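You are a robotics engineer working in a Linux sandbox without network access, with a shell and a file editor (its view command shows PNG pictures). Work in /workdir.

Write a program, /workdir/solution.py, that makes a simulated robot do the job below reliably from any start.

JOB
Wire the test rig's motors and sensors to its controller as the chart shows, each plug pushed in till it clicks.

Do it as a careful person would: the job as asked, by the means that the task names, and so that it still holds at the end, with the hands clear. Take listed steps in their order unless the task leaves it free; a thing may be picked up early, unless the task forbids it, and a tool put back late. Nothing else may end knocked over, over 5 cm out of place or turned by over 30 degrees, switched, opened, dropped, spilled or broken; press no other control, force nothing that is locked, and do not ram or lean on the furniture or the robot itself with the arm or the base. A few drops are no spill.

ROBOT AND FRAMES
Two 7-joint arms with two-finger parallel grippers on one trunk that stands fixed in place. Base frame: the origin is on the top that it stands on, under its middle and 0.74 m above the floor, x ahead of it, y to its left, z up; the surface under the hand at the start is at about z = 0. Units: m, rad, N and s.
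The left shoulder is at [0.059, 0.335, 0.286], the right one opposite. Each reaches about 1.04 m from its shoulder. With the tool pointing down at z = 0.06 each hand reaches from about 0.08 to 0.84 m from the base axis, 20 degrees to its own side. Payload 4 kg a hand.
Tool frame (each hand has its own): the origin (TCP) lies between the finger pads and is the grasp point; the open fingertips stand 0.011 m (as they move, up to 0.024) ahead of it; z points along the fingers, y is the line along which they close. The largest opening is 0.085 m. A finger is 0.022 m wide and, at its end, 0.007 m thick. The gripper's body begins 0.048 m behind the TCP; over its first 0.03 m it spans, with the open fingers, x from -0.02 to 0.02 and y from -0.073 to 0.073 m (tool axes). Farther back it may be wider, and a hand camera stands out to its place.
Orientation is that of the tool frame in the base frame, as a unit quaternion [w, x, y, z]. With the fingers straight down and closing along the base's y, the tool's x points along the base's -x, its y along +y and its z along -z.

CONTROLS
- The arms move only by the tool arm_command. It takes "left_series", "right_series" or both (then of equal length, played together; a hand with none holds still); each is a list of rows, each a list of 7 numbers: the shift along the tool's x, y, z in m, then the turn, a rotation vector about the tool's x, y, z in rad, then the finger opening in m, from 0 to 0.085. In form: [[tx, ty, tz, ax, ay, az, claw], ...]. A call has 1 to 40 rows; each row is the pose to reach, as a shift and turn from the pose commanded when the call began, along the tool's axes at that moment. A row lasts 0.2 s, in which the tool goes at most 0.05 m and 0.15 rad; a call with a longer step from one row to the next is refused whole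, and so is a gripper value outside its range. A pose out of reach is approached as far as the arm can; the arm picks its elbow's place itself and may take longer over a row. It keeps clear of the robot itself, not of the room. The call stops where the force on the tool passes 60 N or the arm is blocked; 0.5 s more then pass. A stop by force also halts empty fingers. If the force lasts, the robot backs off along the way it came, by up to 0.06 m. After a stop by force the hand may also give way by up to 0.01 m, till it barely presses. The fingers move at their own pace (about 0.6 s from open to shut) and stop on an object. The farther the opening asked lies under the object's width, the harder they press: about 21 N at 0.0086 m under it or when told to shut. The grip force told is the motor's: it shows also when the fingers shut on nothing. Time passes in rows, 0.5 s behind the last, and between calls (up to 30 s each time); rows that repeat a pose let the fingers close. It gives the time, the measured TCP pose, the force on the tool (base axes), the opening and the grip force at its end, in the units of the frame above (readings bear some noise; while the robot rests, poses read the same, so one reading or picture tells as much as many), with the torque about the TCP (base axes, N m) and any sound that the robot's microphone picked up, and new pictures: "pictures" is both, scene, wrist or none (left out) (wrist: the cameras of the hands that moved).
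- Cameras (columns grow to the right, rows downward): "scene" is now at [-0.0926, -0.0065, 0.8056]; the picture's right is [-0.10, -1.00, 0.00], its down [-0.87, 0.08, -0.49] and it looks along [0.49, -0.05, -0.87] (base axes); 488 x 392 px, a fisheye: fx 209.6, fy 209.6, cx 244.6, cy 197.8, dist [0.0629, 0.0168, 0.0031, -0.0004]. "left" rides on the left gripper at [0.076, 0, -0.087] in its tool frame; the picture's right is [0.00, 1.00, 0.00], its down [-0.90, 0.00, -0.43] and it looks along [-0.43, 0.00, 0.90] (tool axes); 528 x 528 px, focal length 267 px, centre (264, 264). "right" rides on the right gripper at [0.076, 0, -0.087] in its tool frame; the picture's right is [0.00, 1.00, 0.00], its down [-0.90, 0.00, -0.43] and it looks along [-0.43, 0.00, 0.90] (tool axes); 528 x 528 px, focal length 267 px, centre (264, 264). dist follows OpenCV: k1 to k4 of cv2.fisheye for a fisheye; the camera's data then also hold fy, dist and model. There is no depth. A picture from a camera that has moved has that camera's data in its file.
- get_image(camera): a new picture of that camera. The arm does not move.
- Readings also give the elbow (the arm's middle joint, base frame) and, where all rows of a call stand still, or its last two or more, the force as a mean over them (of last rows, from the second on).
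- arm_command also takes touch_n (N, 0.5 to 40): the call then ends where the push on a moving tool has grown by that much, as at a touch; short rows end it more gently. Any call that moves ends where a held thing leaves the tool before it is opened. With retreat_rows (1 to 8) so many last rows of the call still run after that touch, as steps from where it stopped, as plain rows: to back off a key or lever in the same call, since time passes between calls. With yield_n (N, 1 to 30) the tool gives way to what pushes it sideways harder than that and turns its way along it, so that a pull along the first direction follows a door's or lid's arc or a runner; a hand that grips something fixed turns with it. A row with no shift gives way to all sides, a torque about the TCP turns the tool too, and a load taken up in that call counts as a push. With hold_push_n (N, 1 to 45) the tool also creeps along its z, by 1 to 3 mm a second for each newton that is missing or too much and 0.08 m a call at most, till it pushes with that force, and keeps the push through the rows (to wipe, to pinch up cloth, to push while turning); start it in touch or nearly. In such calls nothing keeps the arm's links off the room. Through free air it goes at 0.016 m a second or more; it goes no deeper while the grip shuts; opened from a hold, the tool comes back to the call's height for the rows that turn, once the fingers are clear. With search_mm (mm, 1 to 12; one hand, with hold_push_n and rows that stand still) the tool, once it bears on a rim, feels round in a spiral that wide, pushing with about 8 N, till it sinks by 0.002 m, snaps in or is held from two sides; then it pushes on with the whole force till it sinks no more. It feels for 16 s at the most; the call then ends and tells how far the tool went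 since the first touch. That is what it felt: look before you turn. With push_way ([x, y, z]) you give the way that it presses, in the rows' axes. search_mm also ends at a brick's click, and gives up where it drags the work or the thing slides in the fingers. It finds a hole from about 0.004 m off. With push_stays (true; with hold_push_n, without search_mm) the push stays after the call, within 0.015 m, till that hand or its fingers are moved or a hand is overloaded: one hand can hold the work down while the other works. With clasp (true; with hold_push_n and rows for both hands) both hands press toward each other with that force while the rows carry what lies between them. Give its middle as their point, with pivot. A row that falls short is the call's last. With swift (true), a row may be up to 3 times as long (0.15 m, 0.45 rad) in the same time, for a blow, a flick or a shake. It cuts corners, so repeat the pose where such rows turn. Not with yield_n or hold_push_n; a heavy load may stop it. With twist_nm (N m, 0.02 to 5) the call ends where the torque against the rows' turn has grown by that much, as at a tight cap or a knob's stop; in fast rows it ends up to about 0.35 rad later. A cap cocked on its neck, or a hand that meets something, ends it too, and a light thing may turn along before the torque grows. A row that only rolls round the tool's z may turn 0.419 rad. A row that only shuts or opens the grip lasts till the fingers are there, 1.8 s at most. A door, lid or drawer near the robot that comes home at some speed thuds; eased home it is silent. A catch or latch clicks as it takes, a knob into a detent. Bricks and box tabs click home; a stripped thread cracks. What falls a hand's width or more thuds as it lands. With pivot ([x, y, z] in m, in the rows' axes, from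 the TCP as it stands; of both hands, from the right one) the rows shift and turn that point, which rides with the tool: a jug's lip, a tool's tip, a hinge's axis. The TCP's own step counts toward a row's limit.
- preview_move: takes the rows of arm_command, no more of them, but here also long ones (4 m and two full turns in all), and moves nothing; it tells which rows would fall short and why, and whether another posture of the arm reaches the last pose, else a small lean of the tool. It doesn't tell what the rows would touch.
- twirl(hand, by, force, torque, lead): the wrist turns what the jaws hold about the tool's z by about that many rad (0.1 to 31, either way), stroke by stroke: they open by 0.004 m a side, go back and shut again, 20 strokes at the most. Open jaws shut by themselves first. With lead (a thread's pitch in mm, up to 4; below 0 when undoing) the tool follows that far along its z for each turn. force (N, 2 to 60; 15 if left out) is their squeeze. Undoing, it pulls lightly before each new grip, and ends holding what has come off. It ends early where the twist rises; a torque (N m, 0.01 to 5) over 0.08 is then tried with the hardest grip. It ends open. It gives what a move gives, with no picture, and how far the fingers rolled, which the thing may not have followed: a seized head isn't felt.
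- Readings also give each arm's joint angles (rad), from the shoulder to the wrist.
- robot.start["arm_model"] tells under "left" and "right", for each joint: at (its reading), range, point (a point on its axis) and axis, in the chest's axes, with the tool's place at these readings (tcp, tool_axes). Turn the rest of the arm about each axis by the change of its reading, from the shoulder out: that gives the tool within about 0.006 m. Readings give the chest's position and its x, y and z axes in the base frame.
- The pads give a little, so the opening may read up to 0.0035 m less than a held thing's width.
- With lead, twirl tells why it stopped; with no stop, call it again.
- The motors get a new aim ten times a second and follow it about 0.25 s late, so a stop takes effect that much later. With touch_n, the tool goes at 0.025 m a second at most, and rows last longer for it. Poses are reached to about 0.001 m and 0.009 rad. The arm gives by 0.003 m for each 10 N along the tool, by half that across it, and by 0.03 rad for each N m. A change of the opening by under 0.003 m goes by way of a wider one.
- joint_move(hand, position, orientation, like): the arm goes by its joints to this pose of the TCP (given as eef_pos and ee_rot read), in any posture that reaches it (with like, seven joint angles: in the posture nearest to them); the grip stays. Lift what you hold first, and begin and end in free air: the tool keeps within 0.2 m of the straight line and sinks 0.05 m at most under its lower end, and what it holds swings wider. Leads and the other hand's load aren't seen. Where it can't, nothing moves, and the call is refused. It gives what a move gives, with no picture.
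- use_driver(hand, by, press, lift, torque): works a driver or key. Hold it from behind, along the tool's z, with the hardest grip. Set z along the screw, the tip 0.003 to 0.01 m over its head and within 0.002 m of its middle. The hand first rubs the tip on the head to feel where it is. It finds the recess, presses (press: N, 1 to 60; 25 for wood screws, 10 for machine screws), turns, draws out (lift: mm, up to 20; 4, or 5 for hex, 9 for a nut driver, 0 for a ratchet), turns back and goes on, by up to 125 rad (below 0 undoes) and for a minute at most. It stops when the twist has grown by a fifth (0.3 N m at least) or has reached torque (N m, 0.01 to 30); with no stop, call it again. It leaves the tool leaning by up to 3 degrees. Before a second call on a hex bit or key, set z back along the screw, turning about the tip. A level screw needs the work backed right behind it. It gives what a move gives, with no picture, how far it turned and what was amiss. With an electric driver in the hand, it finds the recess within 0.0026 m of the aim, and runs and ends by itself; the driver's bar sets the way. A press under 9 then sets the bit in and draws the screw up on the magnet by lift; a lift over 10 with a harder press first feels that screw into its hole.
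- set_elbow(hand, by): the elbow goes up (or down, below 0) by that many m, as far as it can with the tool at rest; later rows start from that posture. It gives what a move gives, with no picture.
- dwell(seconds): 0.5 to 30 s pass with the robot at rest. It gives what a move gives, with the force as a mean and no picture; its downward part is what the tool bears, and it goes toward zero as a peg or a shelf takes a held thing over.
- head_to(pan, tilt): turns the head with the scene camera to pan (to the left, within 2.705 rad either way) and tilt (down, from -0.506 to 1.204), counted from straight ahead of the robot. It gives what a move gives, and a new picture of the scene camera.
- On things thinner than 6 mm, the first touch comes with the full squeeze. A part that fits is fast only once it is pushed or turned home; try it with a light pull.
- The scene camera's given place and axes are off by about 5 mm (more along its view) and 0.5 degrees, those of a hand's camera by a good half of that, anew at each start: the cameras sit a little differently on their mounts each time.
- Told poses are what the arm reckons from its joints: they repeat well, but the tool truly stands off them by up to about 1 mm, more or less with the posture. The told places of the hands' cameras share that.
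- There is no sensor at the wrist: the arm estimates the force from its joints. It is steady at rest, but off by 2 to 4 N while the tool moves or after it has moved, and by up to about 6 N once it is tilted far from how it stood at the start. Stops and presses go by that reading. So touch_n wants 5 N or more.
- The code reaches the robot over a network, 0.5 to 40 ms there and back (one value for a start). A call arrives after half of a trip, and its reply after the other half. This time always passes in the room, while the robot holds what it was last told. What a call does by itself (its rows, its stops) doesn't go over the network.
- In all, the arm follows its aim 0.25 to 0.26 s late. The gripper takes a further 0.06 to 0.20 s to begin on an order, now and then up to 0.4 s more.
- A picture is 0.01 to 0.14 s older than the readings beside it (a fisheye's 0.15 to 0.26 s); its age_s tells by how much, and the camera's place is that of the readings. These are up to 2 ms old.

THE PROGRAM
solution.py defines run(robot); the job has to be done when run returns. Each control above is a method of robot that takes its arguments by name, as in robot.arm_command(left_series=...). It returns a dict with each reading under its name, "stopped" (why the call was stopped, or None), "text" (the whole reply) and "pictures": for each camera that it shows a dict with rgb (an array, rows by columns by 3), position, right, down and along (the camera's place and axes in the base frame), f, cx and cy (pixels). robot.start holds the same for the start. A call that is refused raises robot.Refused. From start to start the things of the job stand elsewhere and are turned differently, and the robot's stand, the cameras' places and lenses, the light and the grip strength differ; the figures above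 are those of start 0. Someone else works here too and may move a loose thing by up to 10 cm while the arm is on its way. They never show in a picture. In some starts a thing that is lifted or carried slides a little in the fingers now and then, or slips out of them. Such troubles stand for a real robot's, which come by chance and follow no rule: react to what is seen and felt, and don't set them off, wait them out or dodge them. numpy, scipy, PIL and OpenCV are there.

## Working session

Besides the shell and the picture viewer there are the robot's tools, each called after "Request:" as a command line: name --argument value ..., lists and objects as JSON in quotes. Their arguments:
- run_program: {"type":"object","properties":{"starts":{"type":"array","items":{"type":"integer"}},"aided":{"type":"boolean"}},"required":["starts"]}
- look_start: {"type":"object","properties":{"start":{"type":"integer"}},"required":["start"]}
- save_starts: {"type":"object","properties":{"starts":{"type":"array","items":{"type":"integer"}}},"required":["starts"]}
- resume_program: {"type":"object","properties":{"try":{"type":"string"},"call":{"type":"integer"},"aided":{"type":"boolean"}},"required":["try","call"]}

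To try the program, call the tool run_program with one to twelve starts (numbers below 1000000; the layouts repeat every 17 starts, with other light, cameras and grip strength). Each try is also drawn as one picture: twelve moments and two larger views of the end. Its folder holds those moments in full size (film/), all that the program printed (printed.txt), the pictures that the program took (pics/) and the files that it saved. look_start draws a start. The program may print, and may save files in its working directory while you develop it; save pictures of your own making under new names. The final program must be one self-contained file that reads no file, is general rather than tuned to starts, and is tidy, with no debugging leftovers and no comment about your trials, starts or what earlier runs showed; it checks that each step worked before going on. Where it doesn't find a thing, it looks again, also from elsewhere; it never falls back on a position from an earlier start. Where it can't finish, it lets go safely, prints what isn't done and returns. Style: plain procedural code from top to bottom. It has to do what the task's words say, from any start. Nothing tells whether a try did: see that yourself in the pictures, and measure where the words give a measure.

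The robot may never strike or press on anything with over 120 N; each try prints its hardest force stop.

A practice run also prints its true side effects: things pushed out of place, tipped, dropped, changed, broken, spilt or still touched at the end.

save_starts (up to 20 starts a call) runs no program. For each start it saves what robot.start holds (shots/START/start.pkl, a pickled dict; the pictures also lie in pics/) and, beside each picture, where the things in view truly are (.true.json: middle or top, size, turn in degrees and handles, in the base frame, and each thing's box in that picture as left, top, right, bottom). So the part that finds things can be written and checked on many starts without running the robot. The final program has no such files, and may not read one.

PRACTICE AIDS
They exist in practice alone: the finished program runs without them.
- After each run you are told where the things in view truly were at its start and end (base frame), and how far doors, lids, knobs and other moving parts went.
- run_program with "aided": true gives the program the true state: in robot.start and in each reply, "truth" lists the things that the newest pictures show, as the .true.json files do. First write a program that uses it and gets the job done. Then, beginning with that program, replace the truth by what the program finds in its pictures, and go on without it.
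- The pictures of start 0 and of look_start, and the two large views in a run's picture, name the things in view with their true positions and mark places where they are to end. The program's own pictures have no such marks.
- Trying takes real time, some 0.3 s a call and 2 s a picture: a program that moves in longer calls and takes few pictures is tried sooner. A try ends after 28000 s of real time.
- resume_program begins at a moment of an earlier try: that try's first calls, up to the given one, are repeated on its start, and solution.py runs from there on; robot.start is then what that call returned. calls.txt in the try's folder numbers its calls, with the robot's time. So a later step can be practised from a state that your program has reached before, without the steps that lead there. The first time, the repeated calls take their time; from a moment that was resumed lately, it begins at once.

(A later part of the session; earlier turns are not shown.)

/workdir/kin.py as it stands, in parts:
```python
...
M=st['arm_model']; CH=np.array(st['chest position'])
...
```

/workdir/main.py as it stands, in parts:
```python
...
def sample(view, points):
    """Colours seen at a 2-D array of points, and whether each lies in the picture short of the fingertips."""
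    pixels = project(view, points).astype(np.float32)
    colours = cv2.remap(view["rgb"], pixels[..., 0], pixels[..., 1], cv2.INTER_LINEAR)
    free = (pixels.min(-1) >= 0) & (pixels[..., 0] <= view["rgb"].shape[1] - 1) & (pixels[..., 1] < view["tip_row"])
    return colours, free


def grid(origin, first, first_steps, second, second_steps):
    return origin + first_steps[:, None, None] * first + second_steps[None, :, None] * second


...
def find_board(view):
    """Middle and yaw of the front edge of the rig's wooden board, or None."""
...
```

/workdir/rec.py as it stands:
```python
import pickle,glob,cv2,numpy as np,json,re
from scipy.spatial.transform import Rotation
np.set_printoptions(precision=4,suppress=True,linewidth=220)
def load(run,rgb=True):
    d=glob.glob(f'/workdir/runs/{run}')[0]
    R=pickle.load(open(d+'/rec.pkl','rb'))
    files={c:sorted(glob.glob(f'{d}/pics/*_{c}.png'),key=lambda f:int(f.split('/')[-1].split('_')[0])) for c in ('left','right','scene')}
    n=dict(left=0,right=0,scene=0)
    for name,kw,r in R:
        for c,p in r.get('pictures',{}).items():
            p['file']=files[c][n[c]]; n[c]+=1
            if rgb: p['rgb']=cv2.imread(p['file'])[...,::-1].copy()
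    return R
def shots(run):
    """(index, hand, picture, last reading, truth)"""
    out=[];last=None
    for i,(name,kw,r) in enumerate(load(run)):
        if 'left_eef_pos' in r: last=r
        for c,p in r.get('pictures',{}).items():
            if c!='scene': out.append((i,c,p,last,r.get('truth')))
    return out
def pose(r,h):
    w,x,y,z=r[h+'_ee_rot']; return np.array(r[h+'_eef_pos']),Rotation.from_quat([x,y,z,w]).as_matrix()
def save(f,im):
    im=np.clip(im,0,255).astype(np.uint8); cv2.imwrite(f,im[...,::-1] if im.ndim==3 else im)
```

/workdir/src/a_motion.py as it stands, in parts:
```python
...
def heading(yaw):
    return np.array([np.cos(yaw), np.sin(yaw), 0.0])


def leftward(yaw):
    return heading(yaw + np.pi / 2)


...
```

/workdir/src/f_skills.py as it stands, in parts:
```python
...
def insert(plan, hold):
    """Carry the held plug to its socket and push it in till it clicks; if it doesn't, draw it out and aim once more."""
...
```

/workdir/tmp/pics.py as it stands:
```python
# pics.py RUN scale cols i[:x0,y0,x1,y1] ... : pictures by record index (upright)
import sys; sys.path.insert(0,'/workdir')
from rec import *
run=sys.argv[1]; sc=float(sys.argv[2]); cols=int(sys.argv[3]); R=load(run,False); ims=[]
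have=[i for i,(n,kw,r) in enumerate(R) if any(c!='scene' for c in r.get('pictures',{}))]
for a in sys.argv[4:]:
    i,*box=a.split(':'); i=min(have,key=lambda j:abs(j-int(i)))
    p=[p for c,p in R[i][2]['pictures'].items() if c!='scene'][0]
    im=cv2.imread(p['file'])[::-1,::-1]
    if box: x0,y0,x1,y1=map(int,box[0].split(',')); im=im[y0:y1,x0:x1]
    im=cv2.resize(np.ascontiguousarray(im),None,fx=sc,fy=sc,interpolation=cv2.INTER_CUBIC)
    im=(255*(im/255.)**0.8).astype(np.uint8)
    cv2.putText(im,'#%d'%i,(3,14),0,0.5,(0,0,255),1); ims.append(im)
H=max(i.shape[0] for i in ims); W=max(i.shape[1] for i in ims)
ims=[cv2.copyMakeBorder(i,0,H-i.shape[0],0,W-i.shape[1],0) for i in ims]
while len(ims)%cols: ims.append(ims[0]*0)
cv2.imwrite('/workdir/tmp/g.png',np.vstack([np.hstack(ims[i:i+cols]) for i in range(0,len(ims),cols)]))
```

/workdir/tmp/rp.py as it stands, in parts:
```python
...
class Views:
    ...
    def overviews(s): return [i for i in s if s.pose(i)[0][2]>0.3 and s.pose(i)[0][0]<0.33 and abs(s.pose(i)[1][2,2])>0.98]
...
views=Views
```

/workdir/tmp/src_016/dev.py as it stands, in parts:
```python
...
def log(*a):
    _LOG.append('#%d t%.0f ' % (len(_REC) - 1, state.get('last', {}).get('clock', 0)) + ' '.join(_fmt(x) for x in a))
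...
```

```bash
cd /workdir; cut -c1-330 runs/019_start46/log.txt | head -90
```

```text
#4 REFUSED joint_move it found no way there; nothing moved
#7 t22 find_mount [[pic, pic]] -> [ 0.0764  0.0009 -0.081 ]
#9 REFUSED joint_move it found no way there; nothing moved
#12 t40 find_mount [[pic, pic]] -> [ 0.0791 -0.0021 -0.0896]
#38 t72 board [-1.5033  2.5921] 0.5409
#38 t72 survey 10 of 10
#40 t75 survey 10 of 10
#42 t79 survey 10 of 10
#45 t88 survey 7 of 10
#46 arm_command stopped=None | left hand out of reach, approached as far as the arm can: row 7 (row 7: joint 1 at its end (1 is at the shoulder); short by 0.012 m and 0.017 rad)
#49 t99 board [-1.449   2.6464] 5.1410
#49 t99 survey 9 of 10
#51 t109 PLAN insert left {at:[ 0.4114 -0.2345  0.0065] yaw:-1.4044 sure:0.8987} p 0.0800 r 0.0000 socket -0.1947 cost -0.8222 True None
#52 arm_command stopped=stopped in row 20 (left hand): the arm was blocked; the commanded pose is now the measured one | stopped in row 20 (left hand): the arm was blocked; the commanded pose is now the measured one
#53 arm_command stopped=None | left hand out of reach, approached as far as the arm can: row 1 (row 1: joint 1 at its end (1 is at the shoulder); short by 0.033 m and 0.122 rad)
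#54 arm_command stopped=None | left hand out of reach, approached as far as the arm can: row 1 (row 1: joint 1 at its end (1 is at the shoulder); short by 0.023 m and 0.122 rad)
#55 arm_command stopped=None | right hand out of reach, approached as far as the arm can: row 6 (row 6: the arm would meet the other arm; short by 0.017 m and 0.017 rad)
#56 arm_command stopped=None | right hand out of reach, approached as far as the arm can: row 1 (row 1: the arm would meet the other arm; short by 0.035 m and 0.052 rad)
#57 arm_command stopped=None | left hand out of reach, approached as far as the arm can: row 1 (row 1: joint 1 at its end (1 is at the shoulder); short by 0.038 m and 0.122 rad)
#58 arm_command stopped=None | left hand out of reach, approached as far as the arm can: row 1 (row 1: joint 1 at its end (1 is at the shoulder); short by 0.023 m and 0.122 rad)
#59 arm_command stopped=None | right hand out of reach, approached as far as the arm can: row 1 (row 1: the arm would meet the other arm; short by 0.037 m and 0.052 rad)
#60 arm_command stopped=None | right hand out of reach, approached as far as the arm can: row 1 (row 1: the arm would meet the other arm; short by 0.035 m and 0.052 rad)
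#61 arm_command stopped=None | left hand out of reach, approached as far as the arm can: row 1 (row 1: joint 1 at its end (1 is at the shoulder); short by 0.038 m and 0.105 rad)
#62 arm_command stopped=None | right hand out of reach, approached as far as the arm can: row 1 (row 1: the arm would meet the other arm; short by 0.035 m and 0.052 rad)
#63 arm_command stopped=None | left hand out of reach, approached as far as the arm can: row 1 (row 1: joint 1 at its end (1 is at the shoulder); short by 0.025 m and 0.122 rad)
#64 arm_command stopped=None | left hand out of reach, approached as far as the arm can: row 1 (row 1: joint 1 at its end (1 is at the shoulder); short by 0.023 m and 0.122 rad)
#65 arm_command stopped=None | right hand out of reach, approached as far as the arm can: row 1 (row 1: the arm would meet the other arm; short by 0.034 m and 0.07 rad)
#65 t129 NO PLAN
#66 arm_command stopped=None | right hand out of reach, approached as far as the arm can: row 1 (row 1: the arm would meet the other arm; short by 0.035 m and 0.052 rad)
#67 arm_command stopped=None | left hand out of reach, approached as far as the arm can: row 1 (row 1: joint 1 at its end (1 is at the shoulder); short by 0.033 m and 0.122 rad)
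#68 arm_command stopped=None | left hand out of reach, approached as far as the arm can: row 1 (row 1: joint 1 at its end (1 is at the shoulder); short by 0.023 m and 0.122 rad)
#69 arm_command stopped=None | right hand out of reach, approached as far as the arm can: row 1 (row 1: the arm would meet the other arm; short by 0.037 m and 0.052 rad)
#70 arm_command stopped=None | right hand out of reach, approached as far as the arm can: row 1 (row 1: the arm would meet the other arm; short by 0.035 m and 0.052 rad)
#71 arm_command stopped=None | left hand out of reach, approached as far as the arm can: row 1 (row 1: joint 1 at its end (1 is at the shoulder); short by 0.038 m and 0.122 rad)
#72 arm_command stopped=None | left hand out of reach, approached as far as the arm can: row 1 (row 1: joint 1 at its end (1 is at the shoulder); short by 0.023 m and 0.122 rad)
#73 arm_command stopped=None | right hand out of reach, approached as far as the arm can: row 1 (row 1: the arm would meet the other arm; short by 0.037 m and 0.052 rad)
#74 arm_command stopped=None | right hand out of reach, approached as far as the arm can: row 1 (row 1: the arm would meet the other arm; short by 0.035 m and 0.052 rad)
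#75 arm_command stopped=None | left hand out of reach, approached as far as the arm can: row 1 (row 1: joint 1 at its end (1 is at the shoulder); short by 0.038 m and 0.105 rad)
#76 arm_command stopped=None | right hand out of reach, approached as far as the arm can: row 1 (row 1: the arm would meet the other arm; short by 0.035 m and 0.052 rad)
#77 arm_command stopped=None | left hand out of reach, approached as far as the arm can: row 1 (row 1: joint 1 at its end (1 is at the shoulder); short by 0.025 m and 0.122 rad)
#78 arm_command stopped=None | left hand out of reach, approached as far as the arm can: row 1 (row 1: joint 1 at its end (1 is at the shoulder); short by 0.023 m and 0.122 rad)
#79 arm_command stopped=None | right hand out of reach, approached as far as the arm can: row 1 (row 1: the arm would meet the other arm; short by 0.034 m and 0.07 rad)
#79 t139 NO PLAN
#80 arm_command stopped=None | right hand out of reach, approached as far as the arm can: row 1 (row 1: the arm would meet the other arm; short by 0.035 m and 0.052 rad)
#81 arm_command stopped=None | left hand out of reach, approached as far as the arm can: row 1 (row 1: joint 1 at its end (1 is at the shoulder); short by 0.033 m and 0.122 rad)
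#82 arm_command stopped=None | left hand out of reach, approached as far as the arm can: row 1 (row 1: joint 1 at its end (1 is at the shoulder); short by 0.023 m and 0.122 rad)
#83 arm_command stopped=None | right hand out of reach, approached as far as the arm can: row 1 (row 1: the arm would meet the other arm; short by 0.037 m and 0.052 rad)
#84 arm_command stopped=None | right hand out of reach, approached as far as the arm can: row 1 (row 1: the arm would meet the other arm; short by 0.035 m and 0.052 rad)
#85 arm_command stopped=None | left hand out of reach, approached as far as the arm can: row 1 (row 1: joint 1 at its end (1 is at the shoulder); short by 0.038 m and 0.122 rad)
#86 arm_command stopped=None | left hand out of reach, approached as far as the arm can: row 1 (row 1: joint 1 at its end (1 is at the shoulder); short by 0.023 m and 0.122 rad)
#87 arm_command stopped=None | right hand out of reach, approached as far as the arm can: row 1 (row 1: the arm would meet the other arm; short by 0.037 m and 0.052 rad)
#88 arm_command stopped=None | right hand out of reach, approached as far as the arm can: row 1 (row 1: the arm would meet the other arm; short by 0.035 m and 0.052 rad)
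#89 arm_command stopped=None | left hand out of reach, approached as far as the arm can: row 1 (row 1: joint 1 at its end (1 is at the shoulder); short by 0.038 m and 0.105 rad)
#90 arm_command stopped=None | right hand out of reach, approached as far as the arm can: row 1 (row 1: the arm would meet the other arm; short by 0.035 m and 0.052 rad)
#91 arm_command stopped=None | left hand out of reach, approached as far as the arm can: row 1 (row 1: joint 1 at its end (1 is at the shoulder); short by 0.025 m and 0.122 rad)
#92 arm_command stopped=None | left hand out of reach, approached as far as the arm can: row 1 (row 1: joint 1 at its end (1 is at the shoulder); short by 0.023 m and 0.122 rad)
#93 arm_command stopped=None | right hand out of reach, approached as far as the arm can: row 1 (row 1: the arm would meet the other arm; short by 0.034 m and 0.07 rad)
#93 t150 NO PLAN
#94 arm_command stopped=None | right hand out of reach, approached as far as the arm can: row 1 (row 1: the arm would meet the other arm; short by 0.035 m and 0.052 rad)
#95 arm_command stopped=None | left hand out of reach, approached as far as the arm can: row 1 (row 1: joint 1 at its end (1 is at the shoulder); short by 0.033 m and 0.122 rad)
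#96 arm_command stopped=None | left hand out of reach, approached as far as the arm can: row 1 (row 1: joint 1 at its end (1 is at the shoulder); short by 0.023 m and 0.122 rad)
#97 arm_command stopped=None | right hand out of reach, approached as far as the arm can: row 1 (row 1: the arm would meet the other arm; short by 0.037 m and 0.052 rad)
#98 arm_command stopped=None | right hand out of reach, approached as far as the arm can: row 1 (row 1: the arm would meet the other arm; short by 0.035 m and 0.052 rad)
#99 arm_command stopped=None | left hand out of reach, approached as far as the arm can: row 1 (row 1: joint 1 at its end (1 is at the shoulder); short by 0.038 m and 0.122 rad)
#100 arm_command stopped=None | left hand out of reach, approached as far as the arm can: row 1 (row 1: joint 1 at its end (1 is at the shoulder); short by 0.023 m and 0.122 rad)
#101 arm_command stopped=None | right hand out of reach, approached as far as the arm can: row 1 (row 1: the arm would meet the other arm; short by 0.037 m and 0.052 rad)
#102 arm_command stopped=None | right hand out of reach, approached as far as the arm can: row 1 (row 1: the arm would meet the other arm; short by 0.035 m and 0.052 rad)
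#103 arm_command stopped=None | left hand out of reach, approached as far as the arm can: row 1 (row 1: joint 1 at its end (1 is at the shoulder); short by 0.038 m and 0.105 rad)
#104 arm_command stopped=None | right hand out of reach, approached as far as the arm can: row 1 (row 1: the arm would meet the other arm; short by 0.035 m and 0.052 rad)
#105 arm_command stopped=None | left hand out of reach, approached as far as the arm can: row 1 (row 1: joint 1 at its end (1 is at the shoulder); short by 0.025 m and 0.122 rad)
#106 arm_command stopped=None | left hand out of reach, approached as far as the arm can: row 1 (row 1: joint 1 at its end (1 is at the shoulder); short by 0.023 m and 0.122 rad)
#107 arm_command stopped=None | right hand out of reach, approached as far as the arm can: row 1 (row 1: the arm would meet the other arm; short by 0.034 m and 0.07 rad)
#107 t160 NO PLAN
#108 arm_command stopped=None | right hand out of reach, approached as far as the arm can: row 1 (row 1: the arm would meet the other arm; short by 0.035 m and 0.052 rad)
#109 arm_command stopped=None | left hand out of reach, approached as far as the arm can: row 1 (row 1: joint 1 at its end (1 is at the shoulder); short by 0.033 m and 0.122 rad)
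#110 arm_command stopped=None | left hand out of reach, approached as far as the arm can: row 1 (row 1: joint 1 at its end (1 is at the shoulder); short by 0.023 m and 0.122 rad)
#111 arm_command stopped=None | right hand out of reach, approached as far as the arm can: row 1 (row 1: the arm would meet the other arm; short by 0.037 m and 0.052 rad)
#112 arm_command stopped=None | right hand out of reach, approached as far as the arm can: row 1 (row 1: the arm would meet the other arm; short by 0.035 m and 0.052 rad)
#113 arm_command stopped=None | left hand out of reach, approached as far as the arm can: row 1 (row 1: joint 1 at its end (1 is at the shoulder); short by 0.038 m and 0.122 rad)
#114 arm_command stopped=None | left hand out of reach, approached as far as the arm can: row 1 (row 1: joint 1 at its end (1 is at the shoulder); short by 0.023 m and 0.122 rad)
#115 arm_command stopped=None | right hand out of reach, approached as far as the arm can: row 1 (row 1: the arm would meet the other arm; short by 0.037 m and 0.052 rad)
#116 arm_command stopped=None | right hand out of reach, approached as far as the arm can: row 1 (row 1: the arm would meet the other arm; short by 0.035 m and 0.052 rad)
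#117 arm_command stopped=None | left hand out of reach, approached as far as the arm can: row 1 (row 1: joint 1 at its end (1 is at the shoulder); short by 0.038 m and 0.105 rad)
#118 arm_command stopped=None | right hand out of reach, approached as far as the arm can: row 1 (row 1: the arm would meet the other arm; short by 0.035 m and 0.052 rad)
#119 arm_command stopped=None | left hand out of reach, approached as far as the arm can: row 1 (row 1: joint 1 at its end (1 is at the shoulder); short by 0.025 m and 0.122 rad)
#120 arm_command stopped=None | left hand out of reach, approached as far as the arm can: row 1 (row 1: joint 1 at its end (1 is at the shoulder); short by 0.023 m and 0.122 rad)
#121 arm_command stopped=None | right hand out of reach, approached as far as the arm can: row 1 (row 1: the arm would meet the other arm; short by 0.034 m and 0.07 rad)
#121 t170 NO PLAN
#122 arm_command stopped=None | right hand out of reach, approached as far as the arm can: row 1 (row 1: the arm would meet the other arm; short by 0.035 m and 0.052 rad)
#123 arm_command stopped=None | left hand out of reach, approached as far as the arm can: row 1 (row 1: joint 1 at its end (1 is at the shoulder); short by 0.033 m and 0.122 rad)
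```

View /workdir/runs/019_start46/film.png

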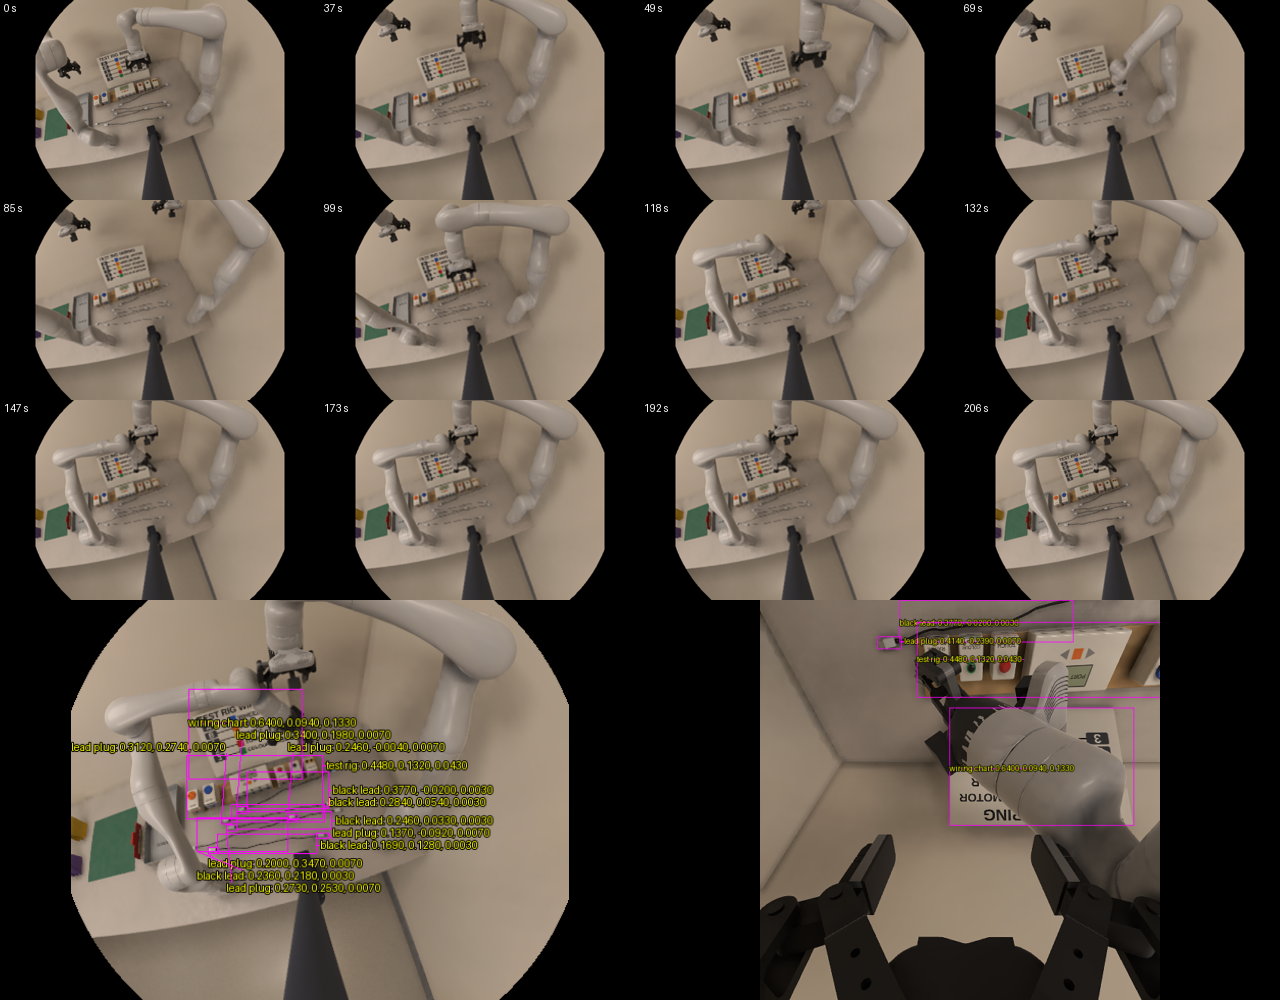

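```bash
cd /workdir; cat > tmp/jts.py <<'E'
import sys; sys.path.insert(0,'/workdir')
from rec import *
R=load(sys.argv[1],False); a,b=map(int,sys.argv[2].split('-'))
for i in range(a,min(b+1,len(R))):
    n,kw,r=R[i]
    if 'left_eef_pos' not in r: print(i,n,{k:v for k,v in kw.items() if k in('camera','hand')},r.get('refused','')); continue
    hs=[h for h in('left','right') if h+'_series' in kw or kw.get('hand')==h]
    for h in hs: print(i,n[:5],h,len(kw.get(h+'_series',[])),np.round(r[h+'_eef_pos'],3),np.round(r[h+'_joint angles'],2),np.round(r[h+'_elbow'],2),(r.get('stopped') or '')[:50])
E
python tmp/jts.py 019_start46 0-54; python - <<'E'
import pickle
R=pickle.load(open('/workdir/runs/019_start46/rec.pkl','rb'))
m=R[0][2]['arm_model']
for h in m:
    print(h)
    v=m[h]
    print([ (j.get('range')) for j in (v['joints'] if isinstance(v,dict) and 'joints' in v else v)])
E
```

```text
1 arm_c left 5 [0.42 0.24 0.42] [ 1.28  0.32  1.48  1.38 -0.32  1.72 -3.  ] [0.11 0.2  0.68] 
2 arm_c right 6 [ 0.42  -0.24   0.421] [ 0.31  0.13  0.08  1.35 -0.01  1.66  2.91] [ 0.12 -0.32  0.7 ] 
3 get_image {'camera': 'left'} 
4 joint_move {'hand': 'left'} it found no way there; nothing moved
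5 joint left 0 [0.38  0.119 0.45 ] [ 0.06  0.24 -0.73  1.18 -2.97 -1.78 -0.74] [0.16 0.33 0.7 ] 
6 arm_c left 8 [0.551 0.241 0.579] [-0.25  0.05 -0.58  1.17 -2.91 -1.27 -0.3 ] [0.08 0.34 0.71] 
7 get_image {'camera': 'left'} 
8 get_image {'camera': 'right'} 
9 joint_move {'hand': 'right'} it found no way there; nothing moved
10 joint right 0 [ 0.38 -0.12  0.45] [ 0.06  0.24 -0.72  1.18 -2.98 -1.78 -0.74] [ 0.16 -0.33  0.7 ] 
11 arm_c right 8 [ 0.55  -0.241  0.58 ] [-0.24  0.04 -0.57  1.18 -2.9  -1.26 -0.32] [ 0.07 -0.34  0.71] 
12 get_image {'camera': 'right'} 
13 arm_c right 13 [0.209 0.02  0.421] [ 0.46  0.28 -0.99  1.29 -2.91 -1.69 -1.4 ] [ 0.16 -0.29  0.69] 
14 get_image {'camera': 'right'} 
15 arm_c right 5 [0.21 0.15 0.46] [ 0.99  0.63 -0.87  0.62 -2.62 -2.02 -1.51] [ 0.2  -0.13  0.63] 
16 get_image {'camera': 'right'} 
17 arm_c right 9 [ 0.211 -0.15   0.46 ] [-0.78  0.38 -2.2   1.5  -2.83 -1.85 -1.37] [ 0.16 -0.45  0.68] 
18 get_image {'camera': 'right'} 
19 arm_c right 6 [0.3 0.  0.5] [ 0.37  0.48 -1.27  0.87 -2.61 -2.05 -1.34] [ 0.24 -0.27  0.66] 
20 get_image {'camera': 'right'} 
21 arm_c right 5 [0.209 0.02  0.419] [ 0.33  0.39 -1.31  1.3  -2.75 -1.73 -1.56] [ 0.21 -0.29  0.68] 
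22 get_image {'camera': 'right'} 
23 arm_c right 9 [0.486 0.129 0.359] [ 0.61  0.66 -0.94  1.21 -1.98 -1.43 -1.49] [ 0.27 -0.19  0.62] 
24 get_image {'camera': 'right'} 
25 arm_c right 12 [0.326 0.361 0.13 ] [ 1.21  1.28 -0.86  0.41 -1.98 -1.55 -1.48] [0.21 0.04 0.41] 
26 get_image {'camera': 'right'} 
27 arm_c right 2 [0.326 0.361 0.17 ] [ 1.25  1.26 -0.87  0.28 -1.98 -1.64 -1.4 ] [0.19 0.05 0.42] 
28 arm_c right 7 [0.333 0.202 0.13 ] [ 0.81  0.96 -0.94  1.37 -1.99 -1.3  -1.9 ] [ 0.3  -0.09  0.53] 
29 get_image {'camera': 'right'} 
30 arm_c right 1 [0.333 0.202 0.17 ] [ 0.81  0.92 -0.96  1.32 -2.04 -1.36 -1.83] [ 0.3  -0.1   0.55] 
31 arm_c right 8 [0.339 0.041 0.13 ] [ 0.48  0.74 -1.01  1.91 -1.97 -1.07 -2.04] [ 0.31 -0.21  0.6 ] 
32 get_image {'camera': 'right'} 
33 arm_c right 2 [0.339 0.042 0.17 ] [ 0.44  0.68 -1.08  1.86 -2.06 -1.14 -1.95] [ 0.3  -0.23  0.62] 
34 arm_c right 8 [ 0.345 -0.119  0.13 ] [ 0.02  0.53 -1.12  2.3  -1.92 -0.82 -1.98] [ 0.27 -0.33  0.65] 
35 get_image {'camera': 'right'} 
36 arm_c right 2 [ 0.345 -0.118  0.17 ] [-0.11  0.45 -1.26  2.24 -2.1  -0.87 -1.79] [ 0.24 -0.36  0.67] 
37 arm_c right 9 [0.251 0.118 0.35 ] [ 0.6   0.68 -1.22  1.15 -2.51 -1.69 -1.64] [ 0.28 -0.19  0.62] 
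38 get_image {'camera': 'right'} 
39 arm_c right 2 [0.253 0.118 0.35 ] [ 0.6   0.67 -1.22  1.15 -2.51 -1.69 -1.64] [ 0.28 -0.19  0.62] 
40 get_image {'camera': 'right'} 
41 arm_c right 5 [0.268 0.118 0.47 ] [ 0.84  0.62 -0.94  0.62 -2.58 -2.05 -1.4 ] [ 0.23 -0.16  0.63] 
42 get_image {'camera': 'right'} 
43 arm_c right 15 [ 0.55 -0.24  0.58] [-0.48  0.07 -0.86  1.16 -2.85 -1.27 -0.35] [ 0.08 -0.35  0.71] 
44 arm_c left 11 [0.244 0.268 0.371] [ 0.74 -0.31  0.27  1.89 -3.06 -1.55 -0.48] [-0.03  0.42  0.69] 
45 get_image {'camera': 'left'} 
46 arm_c left 9 [0.259 0.016 0.37 ] [ 3.07 -0.37  1.68  1.54 -2.77 -1.55 -1.39] [0.21 0.33 0.68] 
47 arm_c left 12 [0.549 0.243 0.579] [ 2.24 -0.43  1.2   1.22 -2.19 -1.54 -0.74] [0.17 0.46 0.67] 
48 arm_c right 12 [ 0.26  -0.031  0.369] [ 0.09  0.26 -1.14  1.52 -2.9  -1.51 -1.24] [ 0.16 -0.33  0.7 ] 
49 get_image {'camera': 'right'} 
50 arm_c right 12 [ 0.552 -0.239  0.578] [-0.51  0.08 -0.9   1.16 -2.84 -1.27 -0.35] [ 0.08 -0.35  0.71] 
51 preview_move {} 
52 arm_c left 20 [ 0.447 -0.12   0.236] [ 3.08 -0.96  1.64  1.65 -2.06 -0.98 -0.39] [0.4  0.34 0.53] stopped in row 20 (left hand): the arm was blocked
53 arm_c left 11 [ 0.447 -0.12   0.236] [ 3.08 -0.96  1.64  1.65 -2.06 -0.98 -0.39] [0.4  0.34 0.53] 
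54 arm_c left 19 [ 0.447 -0.12   0.236] [ 3.08 -0.96  1.64  1.65 -2.06 -0.98 -0.39] [0.4  0.34 0.53] 
leftTraceback (most recent call last):
  File "<stdin>", line 7, in <module>
AttributeError: 'str' object has no attribute 'get'
```

```bash
cd /workdir; python tmp/pics.py 019_start46 0.8 3 38 40 42 45 49; cat kin.py | head -60
```

```text
import numpy as np, pickle
from scipy.spatial.transform import Rotation as Rot
st=pickle.load(open('/workdir/shots/0/start.pkl','rb'))
M=st['arm_model']; CH=np.array(st['chest position'])
DOWN=np.array([[-1.,0,0],[0,1,0],[0,0,-1]])
def ori(yaw=0,pitch=0,roll=0):
    return Rot.from_euler('z',yaw).as_matrix()@Rot.from_euler('y',-pitch).as_matrix()@Rot.from_euler('x',roll).as_matrix()@DOWN
def fk(h,q):
    m=M[h];R=np.eye(3);t=CH.copy();P=[];A=[]
    for i in range(7):
        a=np.array(m['axis'][i]);a/=np.linalg.norm(a);p=np.array(m['point'][i])
        P.append(R@p+t);A.append(R@a)
        Q=Rot.from_rotvec(a*(q[i]-m['at'][i])).as_matrix()
        t=t+R@(p-Q@p);R=R@Q
    return R@np.array(m['tcp'])+t,R@np.array(m['tool_axes']).T,np.array(P),np.array(A)
def ik(h,p,R,q3,flip):
    s=1 if h=='left' else -1
    w=np.array(p)-0.3095*R[:,2]-np.array([0.06,0.33*s,0.286])
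    a=np.arctan2(w[1],w[0])
    q=np.array([-s*a+q3*0.6,0.7,q3,1.6,-q3*0.7,0.9,0.]);
    yaw=np.arctan2(R[1,1],R[0,1])-np.pi/2
    q[6]=np.pi+s*(a-yaw)
    if flip: q[4]+=np.pi;q[5]*=-1;q[6]+=np.pi
    for it in range(60):
        x,Q,P,A=fk(h,q)
        e=np.r_[p-x,Rot.from_matrix(R@Q.T).as_rotvec()]
        if np.linalg.norm(e)<1e-5: break
        J=np.vstack([np.cross(A,x-P).T,A.T]);J[:,2]=0
        d=J.T@np.linalg.solve(J@J.T+1e-4*np.eye(6),e)
        q+=d*min(1,0.4/abs(d).max())
    return (q+np.pi)%(2*np.pi)-np.pi,np.linalg.norm(e),P[3]
if __name__=='__main__':
    np.set_printoptions(precision=3,suppress=True)
    print(fk('right',[-0.136, 1.021, -1.497, 2.531, 1.281, 1.112, -0.604])[0],'0.2248, -0.1878, 0.0613')
    print(fk('left',[-0.007, 0.173, -0.775, 2.527, 0.925, 0.417, 1.548])[0],'0.3007, 0.208, 0.1315')
    for p,y in (([0.281,0.184,0.15],1.57),([0.281,0.184,0.025],1.57),([0.3,-0.026,0.05],0),([0.3,-0.3,0.05],0),([0.3,-0.15,0.25],0)):
        for q3 in (-0.5,0.5):
            print(p,y,ik('right',p,ori(y),q3,1))
```

View /workdir/tmp/g.png

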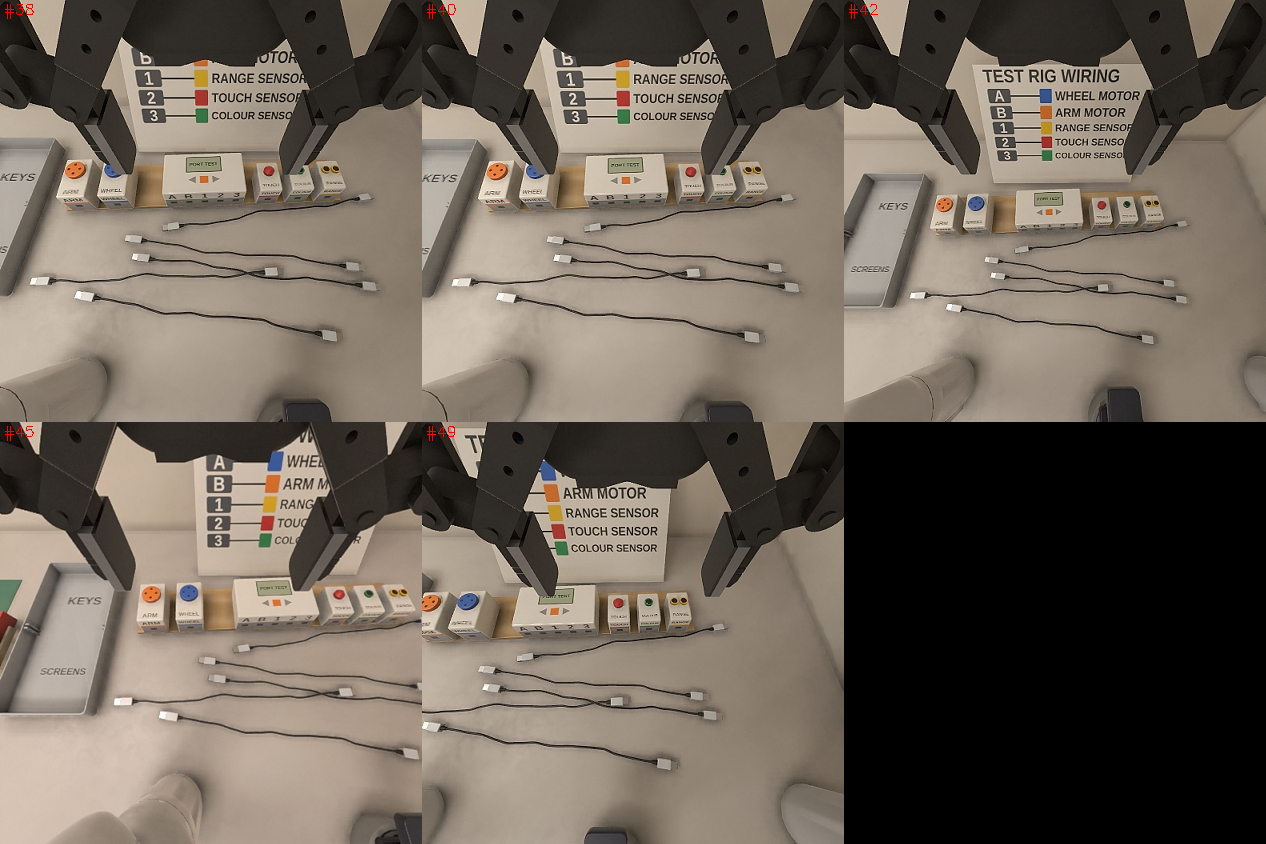

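```bash
cd /workdir; python - <<'E'
import kin, numpy as np
for h in kin.M: print(h, {k:(np.round(v,3).tolist() if not isinstance(v,str) else v) for k,v in kin.M[h].items()} if isinstance(kin.M[h],dict) else kin.M[h])
E
cat > tmp/jstat.py <<'E'
import sys,glob,os; sys.path.insert(0,'/workdir')
from rec import *
for pre in sys.argv[1:]:
  for d in sorted(glob.glob(f'/workdir/runs/{pre}_start*')):
    run=os.path.basename(d); R=load(run,False); s=run
    k=[i for i,(n,kw,r) in enumerate(R) if n=='joint_move' and 'refused' not in r]
    for h in ('left','right'):
        q=np.array([r[h+'_joint angles'] for n,kw,r in R[max(k)+1:] if h+'_joint angles' in r])
        s+=' | '+' '.join('%.1f:%.1f'%(a,b) for a,b in zip(q.min(0),q.max(0)))
    txt=open(d+'/log.txt').read()
    print(s,txt.count('out of reach'),txt.count('blocked')//2)
E
python tmp/jstat.py 019 016 015
```

```text
019_start35 | -0.6:0.9 0.0:1.2 -1.5:-0.5 0.9:2.4 -3.0:-1.4 -1.7:-0.5 -1.9:0.1 | -0.9:1.0 0.1:1.3 -1.8:-0.6 0.5:2.4 -2.9:-1.9 -1.7:-0.5 -2.1:-0.2 0 0
019_start37 | -0.8:1.1 0.0:1.1 -1.7:0.2 1.2:2.5 -3.1:-1.6 -1.5:-0.2 -2.4:-0.0 | -0.8:1.1 0.1:1.4 -2.0:-0.5 0.4:2.4 -2.9:-1.8 -1.7:-0.5 -2.5:0.2 0 0
019_start38 | -0.8:0.9 0.1:1.1 -2.0:-0.3 1.2:2.4 -2.9:-1.8 -1.5:-0.5 -2.3:-0.3 | -0.5:1.3 0.0:1.3 -1.3:-0.1 0.0:2.3 -3.0:-2.1 -1.7:-0.5 -2.1:0.2 1 0
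019_start39 | -0.5:0.9 0.0:1.0 -1.5:-0.2 0.9:2.3 -3.1:-1.9 -1.4:-0.4 -1.5:0.8 | -0.8:1.1 0.0:1.4 -1.5:-0.5 0.4:2.5 -2.9:-1.8 -1.7:-0.5 -1.9:0.1 0 0
019_start40 | -0.3:1.1 0.0:1.2 -0.9:-0.0 0.7:2.4 -3.0:-2.3 -1.5:-0.3 -1.7:0.1 | -0.6:1.1 0.0:1.2 -1.2:-0.2 0.7:2.5 -3.1:-1.9 -1.7:-0.4 -2.0:-0.0 0 0
019_start41 | -0.8:1.3 0.0:1.4 -1.6:-0.4 0.3:2.0 -2.9:-1.9 -1.6:-0.7 -2.0:0.2 | -0.8:0.9 0.0:1.1 -2.0:-0.4 1.2:2.4 -3.0:-1.3 -1.7:-0.4 -2.1:-0.3 1 0
019_start42 | -0.7:1.1 0.0:1.4 -1.3:-0.2 0.2:2.5 -3.0:-1.5 -1.9:-0.2 -2.0:0.6 | -0.5:0.9 0.0:1.1 -1.1:-0.1 1.0:2.3 -3.1:-2.0 -1.7:-0.4 -2.0:-0.1 0 0
019_start44 | -0.8:1.3 0.0:1.4 -1.9:-0.6 0.1:1.9 -2.9:-1.8 -1.7:-0.8 -2.5:0.1 | -0.8:1.0 0.1:1.1 -2.2:-0.6 0.6:2.5 -2.9:-1.7 -2.0:-0.5 -2.2:-0.2 0 0
019_start46 | -0.3:3.1 -1.0:0.1 -0.6:1.7 1.2:1.9 -3.1:-2.1 -1.6:-1.0 -1.4:-0.3 | -0.8:1.3 0.0:1.3 -2.2:-0.6 0.3:2.3 -2.9:-1.9 -2.1:-0.8 -2.0:-0.3 120 1
019_start47 | -0.3:1.0 0.0:1.1 -0.9:0.1 0.9:2.5 -3.1:-2.1 -1.4:-0.3 -1.8:0.2 | -0.5:1.0 0.0:1.2 -1.1:-0.3 0.5:2.4 -3.0:-2.1 -1.7:-0.5 -1.9:0.1 0 0
019_start48 | -1.0:1.0 0.0:1.1 -2.0:-0.2 0.7:2.1 -3.0:-1.9 -1.9:-0.4 -2.5:0.2 | -0.6:1.2 0.0:1.1 -1.1:0.1 0.7:2.4 -3.1:-1.5 -1.8:-0.3 -1.9:0.1 0 0
019_start49 | -0.5:0.9 0.1:1.2 -1.1:-0.3 1.1:2.3 -3.1:-1.9 -1.4:-0.4 -1.6:0.1 | -0.5:1.3 0.0:1.3 -1.0:-0.0 0.3:2.3 -3.0:-2.1 -1.7:0.1 -1.9:0.3 0 0
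016_start18 | -0.3:0.9 0.0:1.1 -0.8:-0.2 1.2:2.2 -3.1:-2.1 -1.4:-0.4 -1.5:-0.0 | -0.6:0.9 0.0:1.2 -1.1:-0.5 1.0:2.4 -3.0:-1.9 -1.7:-0.5 -2.0:0.2 0 0
016_start20 | -1.0:1.4 0.0:1.3 -2.1:0.2 1.0:2.5 -3.0:-1.7 -1.8:-0.1 -1.8:0.2 | -0.8:1.0 0.0:1.3 -1.7:-0.6 1.1:2.4 -2.9:-1.9 -1.7:-0.5 -2.1:-0.2 0 0
016_start21 | -0.8:0.9 0.0:1.1 -2.0:-0.4 1.1:2.4 -3.0:-1.8 -1.5:-0.4 -2.7:-0.3 | -0.5:1.4 0.0:1.3 -1.3:0.1 0.2:2.3 -3.0:-2.0 -1.7:-0.5 -2.1:0.3 0 0
016_start22 | -0.3:1.0 0.0:1.1 -1.6:0.0 0.9:2.4 -3.1:-1.4 -1.4:-0.3 -2.7:0.0 | -0.4:1.2 0.0:1.3 -1.1:-0.0 0.4:2.4 -3.0:-2.1 -1.7:-0.4 -1.9:0.0 0 0
016_start23 | -0.4:1.1 0.0:1.3 -1.4:-0.2 0.6:2.2 -3.0:-1.9 -1.5:-0.6 -1.6:0.2 | -0.8:1.1 0.0:1.2 -1.3:0.1 0.8:2.5 -3.0:-1.6 -1.7:-0.3 -2.6:0.1 0 0
016_start24 | -0.7:1.3 0.0:1.4 -1.1:-0.3 0.0:2.0 -3.0:-1.8 -1.7:-0.6 -1.9:0.3 | -0.8:1.0 0.0:1.1 -2.2:-0.5 0.6:2.4 -2.9:-1.7 -2.0:-0.4 -2.2:-0.3 1 0
016_start26 | -0.3:1.0 0.0:1.2 -0.9:-0.2 0.6:2.1 -3.0:-2.1 -1.5:-0.5 -1.6:0.0 | -0.6:1.1 0.0:1.2 -1.1:-0.1 0.7:2.4 -3.0:-2.1 -1.7:-0.3 -1.9:0.1 0 0
016_start27 | -0.8:1.3 0.0:1.4 -2.0:-0.6 0.0:1.9 -2.9:-1.6 -1.7:-0.8 -2.5:0.1 | -0.8:0.9 0.0:1.6 -2.0:-0.5 0.5:2.5 -3.0:-1.8 -2.0:-0.4 -2.0:0.5 1 0
016_start29 | -1.2:0.8 0.1:1.2 -2.1:-0.4 0.9:2.4 -3.1:-1.8 -1.5:-0.4 -2.3:0.1 | -0.5:1.2 0.0:1.3 -1.0:-0.2 0.4:2.2 -2.9:-2.1 -1.7:-0.6 -1.9:0.1 0 0
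016_start30 | -0.8:1.0 0.0:1.1 -1.7:-0.1 1.1:2.4 -3.1:-1.8 -1.5:-0.3 -2.5:0.4 | -0.8:0.9 0.1:1.3 -2.0:-0.8 0.9:2.5 -2.8:-1.7 -1.9:-0.6 -2.5:-0.2 0 0
016_start32 | -0.5:1.0 0.1:1.2 -1.2:-0.5 1.1:2.3 -3.1:-1.9 -1.4:-0.4 -1.6:0.1 | -0.5:1.3 0.0:1.3 -1.0:-0.0 0.3:2.3 -3.0:-2.1 -1.7:-0.4 -1.9:0.3 0 0
016_start33 | -0.3:1.0 0.0:1.2 -0.9:-0.2 0.4:2.0 -3.0:-2.3 -1.6:-0.5 -1.4:0.0 | -0.7:1.0 0.0:1.2 -1.2:-0.3 0.9:2.5 -3.0:-1.9 -1.7:-0.3 -1.9:-0.1 0 0
015_start0 | -0.7:1.1 0.0:1.3 -1.2:-0.2 0.6:2.1 -3.0:-2.0 -1.5:-0.6 -1.9:0.2 | -0.4:1.2 0.0:1.1 -1.0:0.0 1.0:2.3 -3.1:-2.2 -1.7:-0.3 -2.1:-0.1 0 0
015_start10 | -0.8:1.3 0.0:1.4 -1.7:-0.6 0.0:1.9 -2.9:-1.8 -1.7:-0.7 -2.6:0.0 | -0.8:0.9 0.0:1.2 -1.9:-0.5 1.1:2.5 -2.9:-1.8 -1.7:-0.4 -2.0:-0.3 0 0
015_start11 | -0.7:1.2 0.0:1.4 -1.1:-0.4 0.0:2.0 -2.9:-1.9 -1.7:-0.7 -1.8:0.2 | -0.5:0.9 0.0:1.1 -1.1:-0.4 1.1:2.2 -3.1:-1.9 -1.7:-0.5 -1.9:-0.1 0 0
015_start12 | -1.2:0.7 0.0:1.2 -2.0:-0.3 0.9:2.5 -3.1:-1.8 -1.5:-0.2 -2.2:0.1 | -0.6:1.2 0.0:1.3 -1.1:-0.2 0.3:2.2 -2.9:-2.1 -1.7:-0.6 -1.9:0.0 0 0
015_start14 | -0.3:1.1 0.0:1.3 -0.9:-0.1 0.4:2.1 -3.1:-2.3 -1.5:-0.5 -1.5:0.2 | -0.5:1.0 0.0:1.2 -1.1:-0.4 0.7:2.4 -2.9:-1.7 -1.7:-0.4 -1.9:0.1 0 0
015_start15 | -0.6:0.9 0.1:1.2 -1.2:-0.4 1.1:2.3 -3.1:-2.0 -1.4:-0.4 -1.6:-0.1 | -0.6:1.3 0.0:1.3 -1.1:-0.0 0.1:2.2 -3.0:-2.1 -1.7:-0.4 -1.9:0.2 0 0
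015_start2 | -0.5:1.1 0.0:1.1 -1.1:0.2 0.8:2.4 -3.1:-1.7 -1.7:-0.3 -2.2:0.2 | -0.7:1.1 0.0:1.4 -1.2:-0.1 0.3:2.4 -2.9:-2.0 -1.7:-0.4 -1.9:0.1 0 0
015_start4 | -0.8:0.9 0.0:1.1 -2.0:-0.3 1.2:2.4 -2.9:-1.8 -1.5:-0.4 -2.8:-0.3 | -0.5:1.4 0.0:1.3 -1.4:-0.2 0.0:2.3 -3.0:-2.0 -1.7:-0.6 -2.1:1.0 0 0
015_start7 | -0.7:1.3 0.0:1.4 -1.1:-0.3 0.2:2.0 -3.0:-1.9 -1.7:-0.6 -1.9:0.1 | -0.8:0.9 0.0:1.1 -2.0:-0.4 1.2:2.4 -3.0:-1.7 -1.7:-0.4 -2.1:-0.3 1 0
015_start8 | -0.6:1.2 0.1:1.3 -1.1:-0.4 0.0:2.5 -3.0:-1.5 -1.8:-0.4 -2.0:-0.1 | -0.5:0.9 0.0:1.1 -1.1:-0.2 1.0:2.3 -3.1:-2.0 -1.7:-0.4 -2.0:-0.1 0 0Traceback (most recent call last):
  File "<stdin>", line 2, in <module>
    return _wrapfunc(a, 'round', decimals=decimals, out=out)
    return _wrapit(obj, method, *args, **kwds)
    result = getattr(arr, method)(*args, **kwds)
numpy._core._exceptions._UFuncOutputCastingError: Cannot cast ufunc 'multiply' output from dtype('float64') to dtype('bool') with casting rule 'same_kind'
```

```bash
cd /workdir/tmp; cat > fb.py <<'E'
from rp import *
from scipy.ndimage import median_filter
run=sys.argv[1]; V=views(run); ims=[]
for i in map(int,sys.argv[2:]):
    view=V[i]; cell=0.002
    xs, ys = np.arange(0.15, 0.62, cell), np.arange(-0.6, 0.6, cell) + view["position"][1]
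    colours, seen = S.sample(view, S.grid(0.004 * S.UP, S.heading(0), xs, S.leftward(0), ys))
    warmth = np.log((colours[..., 0] + 8) / (colours[..., 2] + 8))
    wood = np.clip((warmth - np.median(warmth[seen]) - 0.08) / 0.2, 0, 1) * seen
    print(i,S.find_board(view))
    a=np.hstack([colours,np.repeat(wood[...,None]*255,3,2)])[60:170][::-1,::-1]
    ims.append(a)
cv2.imwrite('g.png',np.vstack(ims)[...,::-1])
E
python fb.py 019_start46 14 16 18 20 22 38 40 42 49; python - <<'E'
import sys; sys.path.insert(0,'/workdir')
import kin
for h in ('left','right'): print(kin.M[h]['range'])
E
```

```text
14 None
16 None
18 None
20 None
22 {'middle': array([0.3858, 0.1239, 0.    ]), 'yaw': np.float64(0.039978687123289745)}
38 {'middle': array([0.3877, 0.1245, 0.    ]), 'yaw': np.float64(0.039978687123289745)}
40 None
42 None
49 {'middle': array([0.3875, 0.1291, 0.    ]), 'yaw': np.float64(0.039978687123289745)}
[[-3.05433, 3.05433], [-2.19911, 2.19911], [-3.05433, 3.05433], [0.03491, 2.53073], [-3.05433, 3.05433], [-2.04204, 2.04204], [-3.05433, 3.05433]]
[[-3.05433, 3.05433], [-2.19911, 2.19911], [-3.05433, 3.05433], [0.03491, 2.53073], [-3.05433, 3.05433], [-2.04204, 2.04204], [-3.05433, 3.05433]][ WARN:0@5.244] global loadsave.cpp:1063 imwrite_ Unsupported depth image for selected encoder is fallbacked to CV_8U.
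```

View /workdir/tmp/g.png

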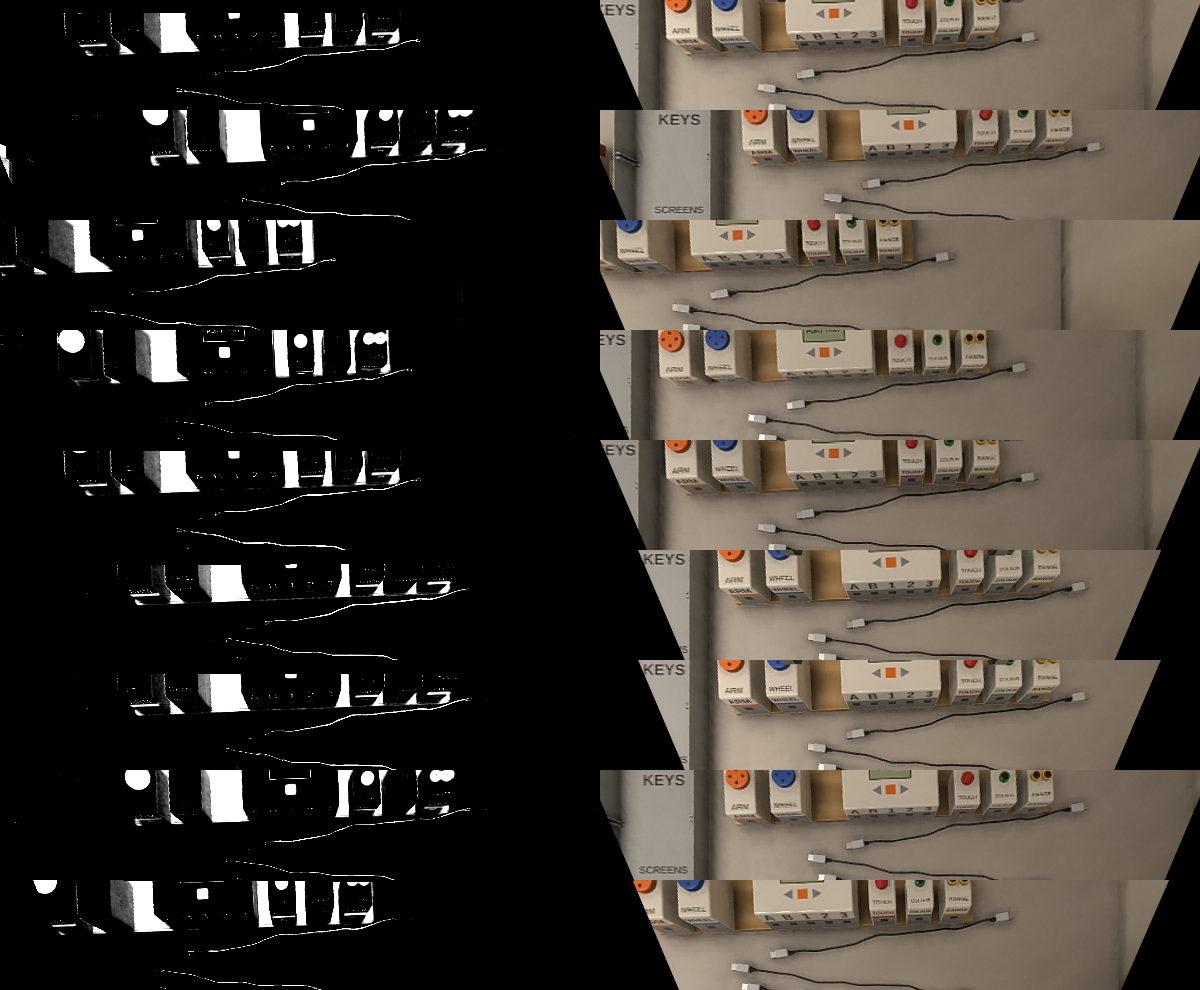

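```bash
cd /workdir/tmp; cat > fbset.py <<'E'
from rp import *
import glob,os,pickle
out=[]
for d in sorted(glob.glob('/workdir/runs/01[34569]_start*')):
    run=os.path.basename(d)
    try: V=views(run)
    except Exception as e: print(run,e); continue
    rig=None; ov=set(V.overviews()); k=0
    for i,(n,kw,r) in enumerate(V.R):
        for t in r.get('truth') or []:
            if t.get('name')=='test rig': rig=t
        if i in ov and rig:
            k+=1
            if k>4 and k%3: continue
            v=V[i]
            out.append((run,i,{k:(v[k].astype(np.uint8) if k=='rgb' else v[k]) for k in('rgb','f','centre','axes','position','tip_row')},rig))
print(len(out),out[0][3]); pickle.dump(out,open('fbset.pkl','wb'))
E
python fbset.py; ls -la fbset.pkl
```

```text
314 {'name': 'test rig', 'centre': [0.41, -0.094, 0.043], 'size': [0.62, 0.12, 0.086], 'yaw': -89.0, 'tilt': 0, 'foot_top_z': [0.0, 0.086]}
-rw-r--r-- 1 agent agent 262760039 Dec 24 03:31 fbset.pkl
```

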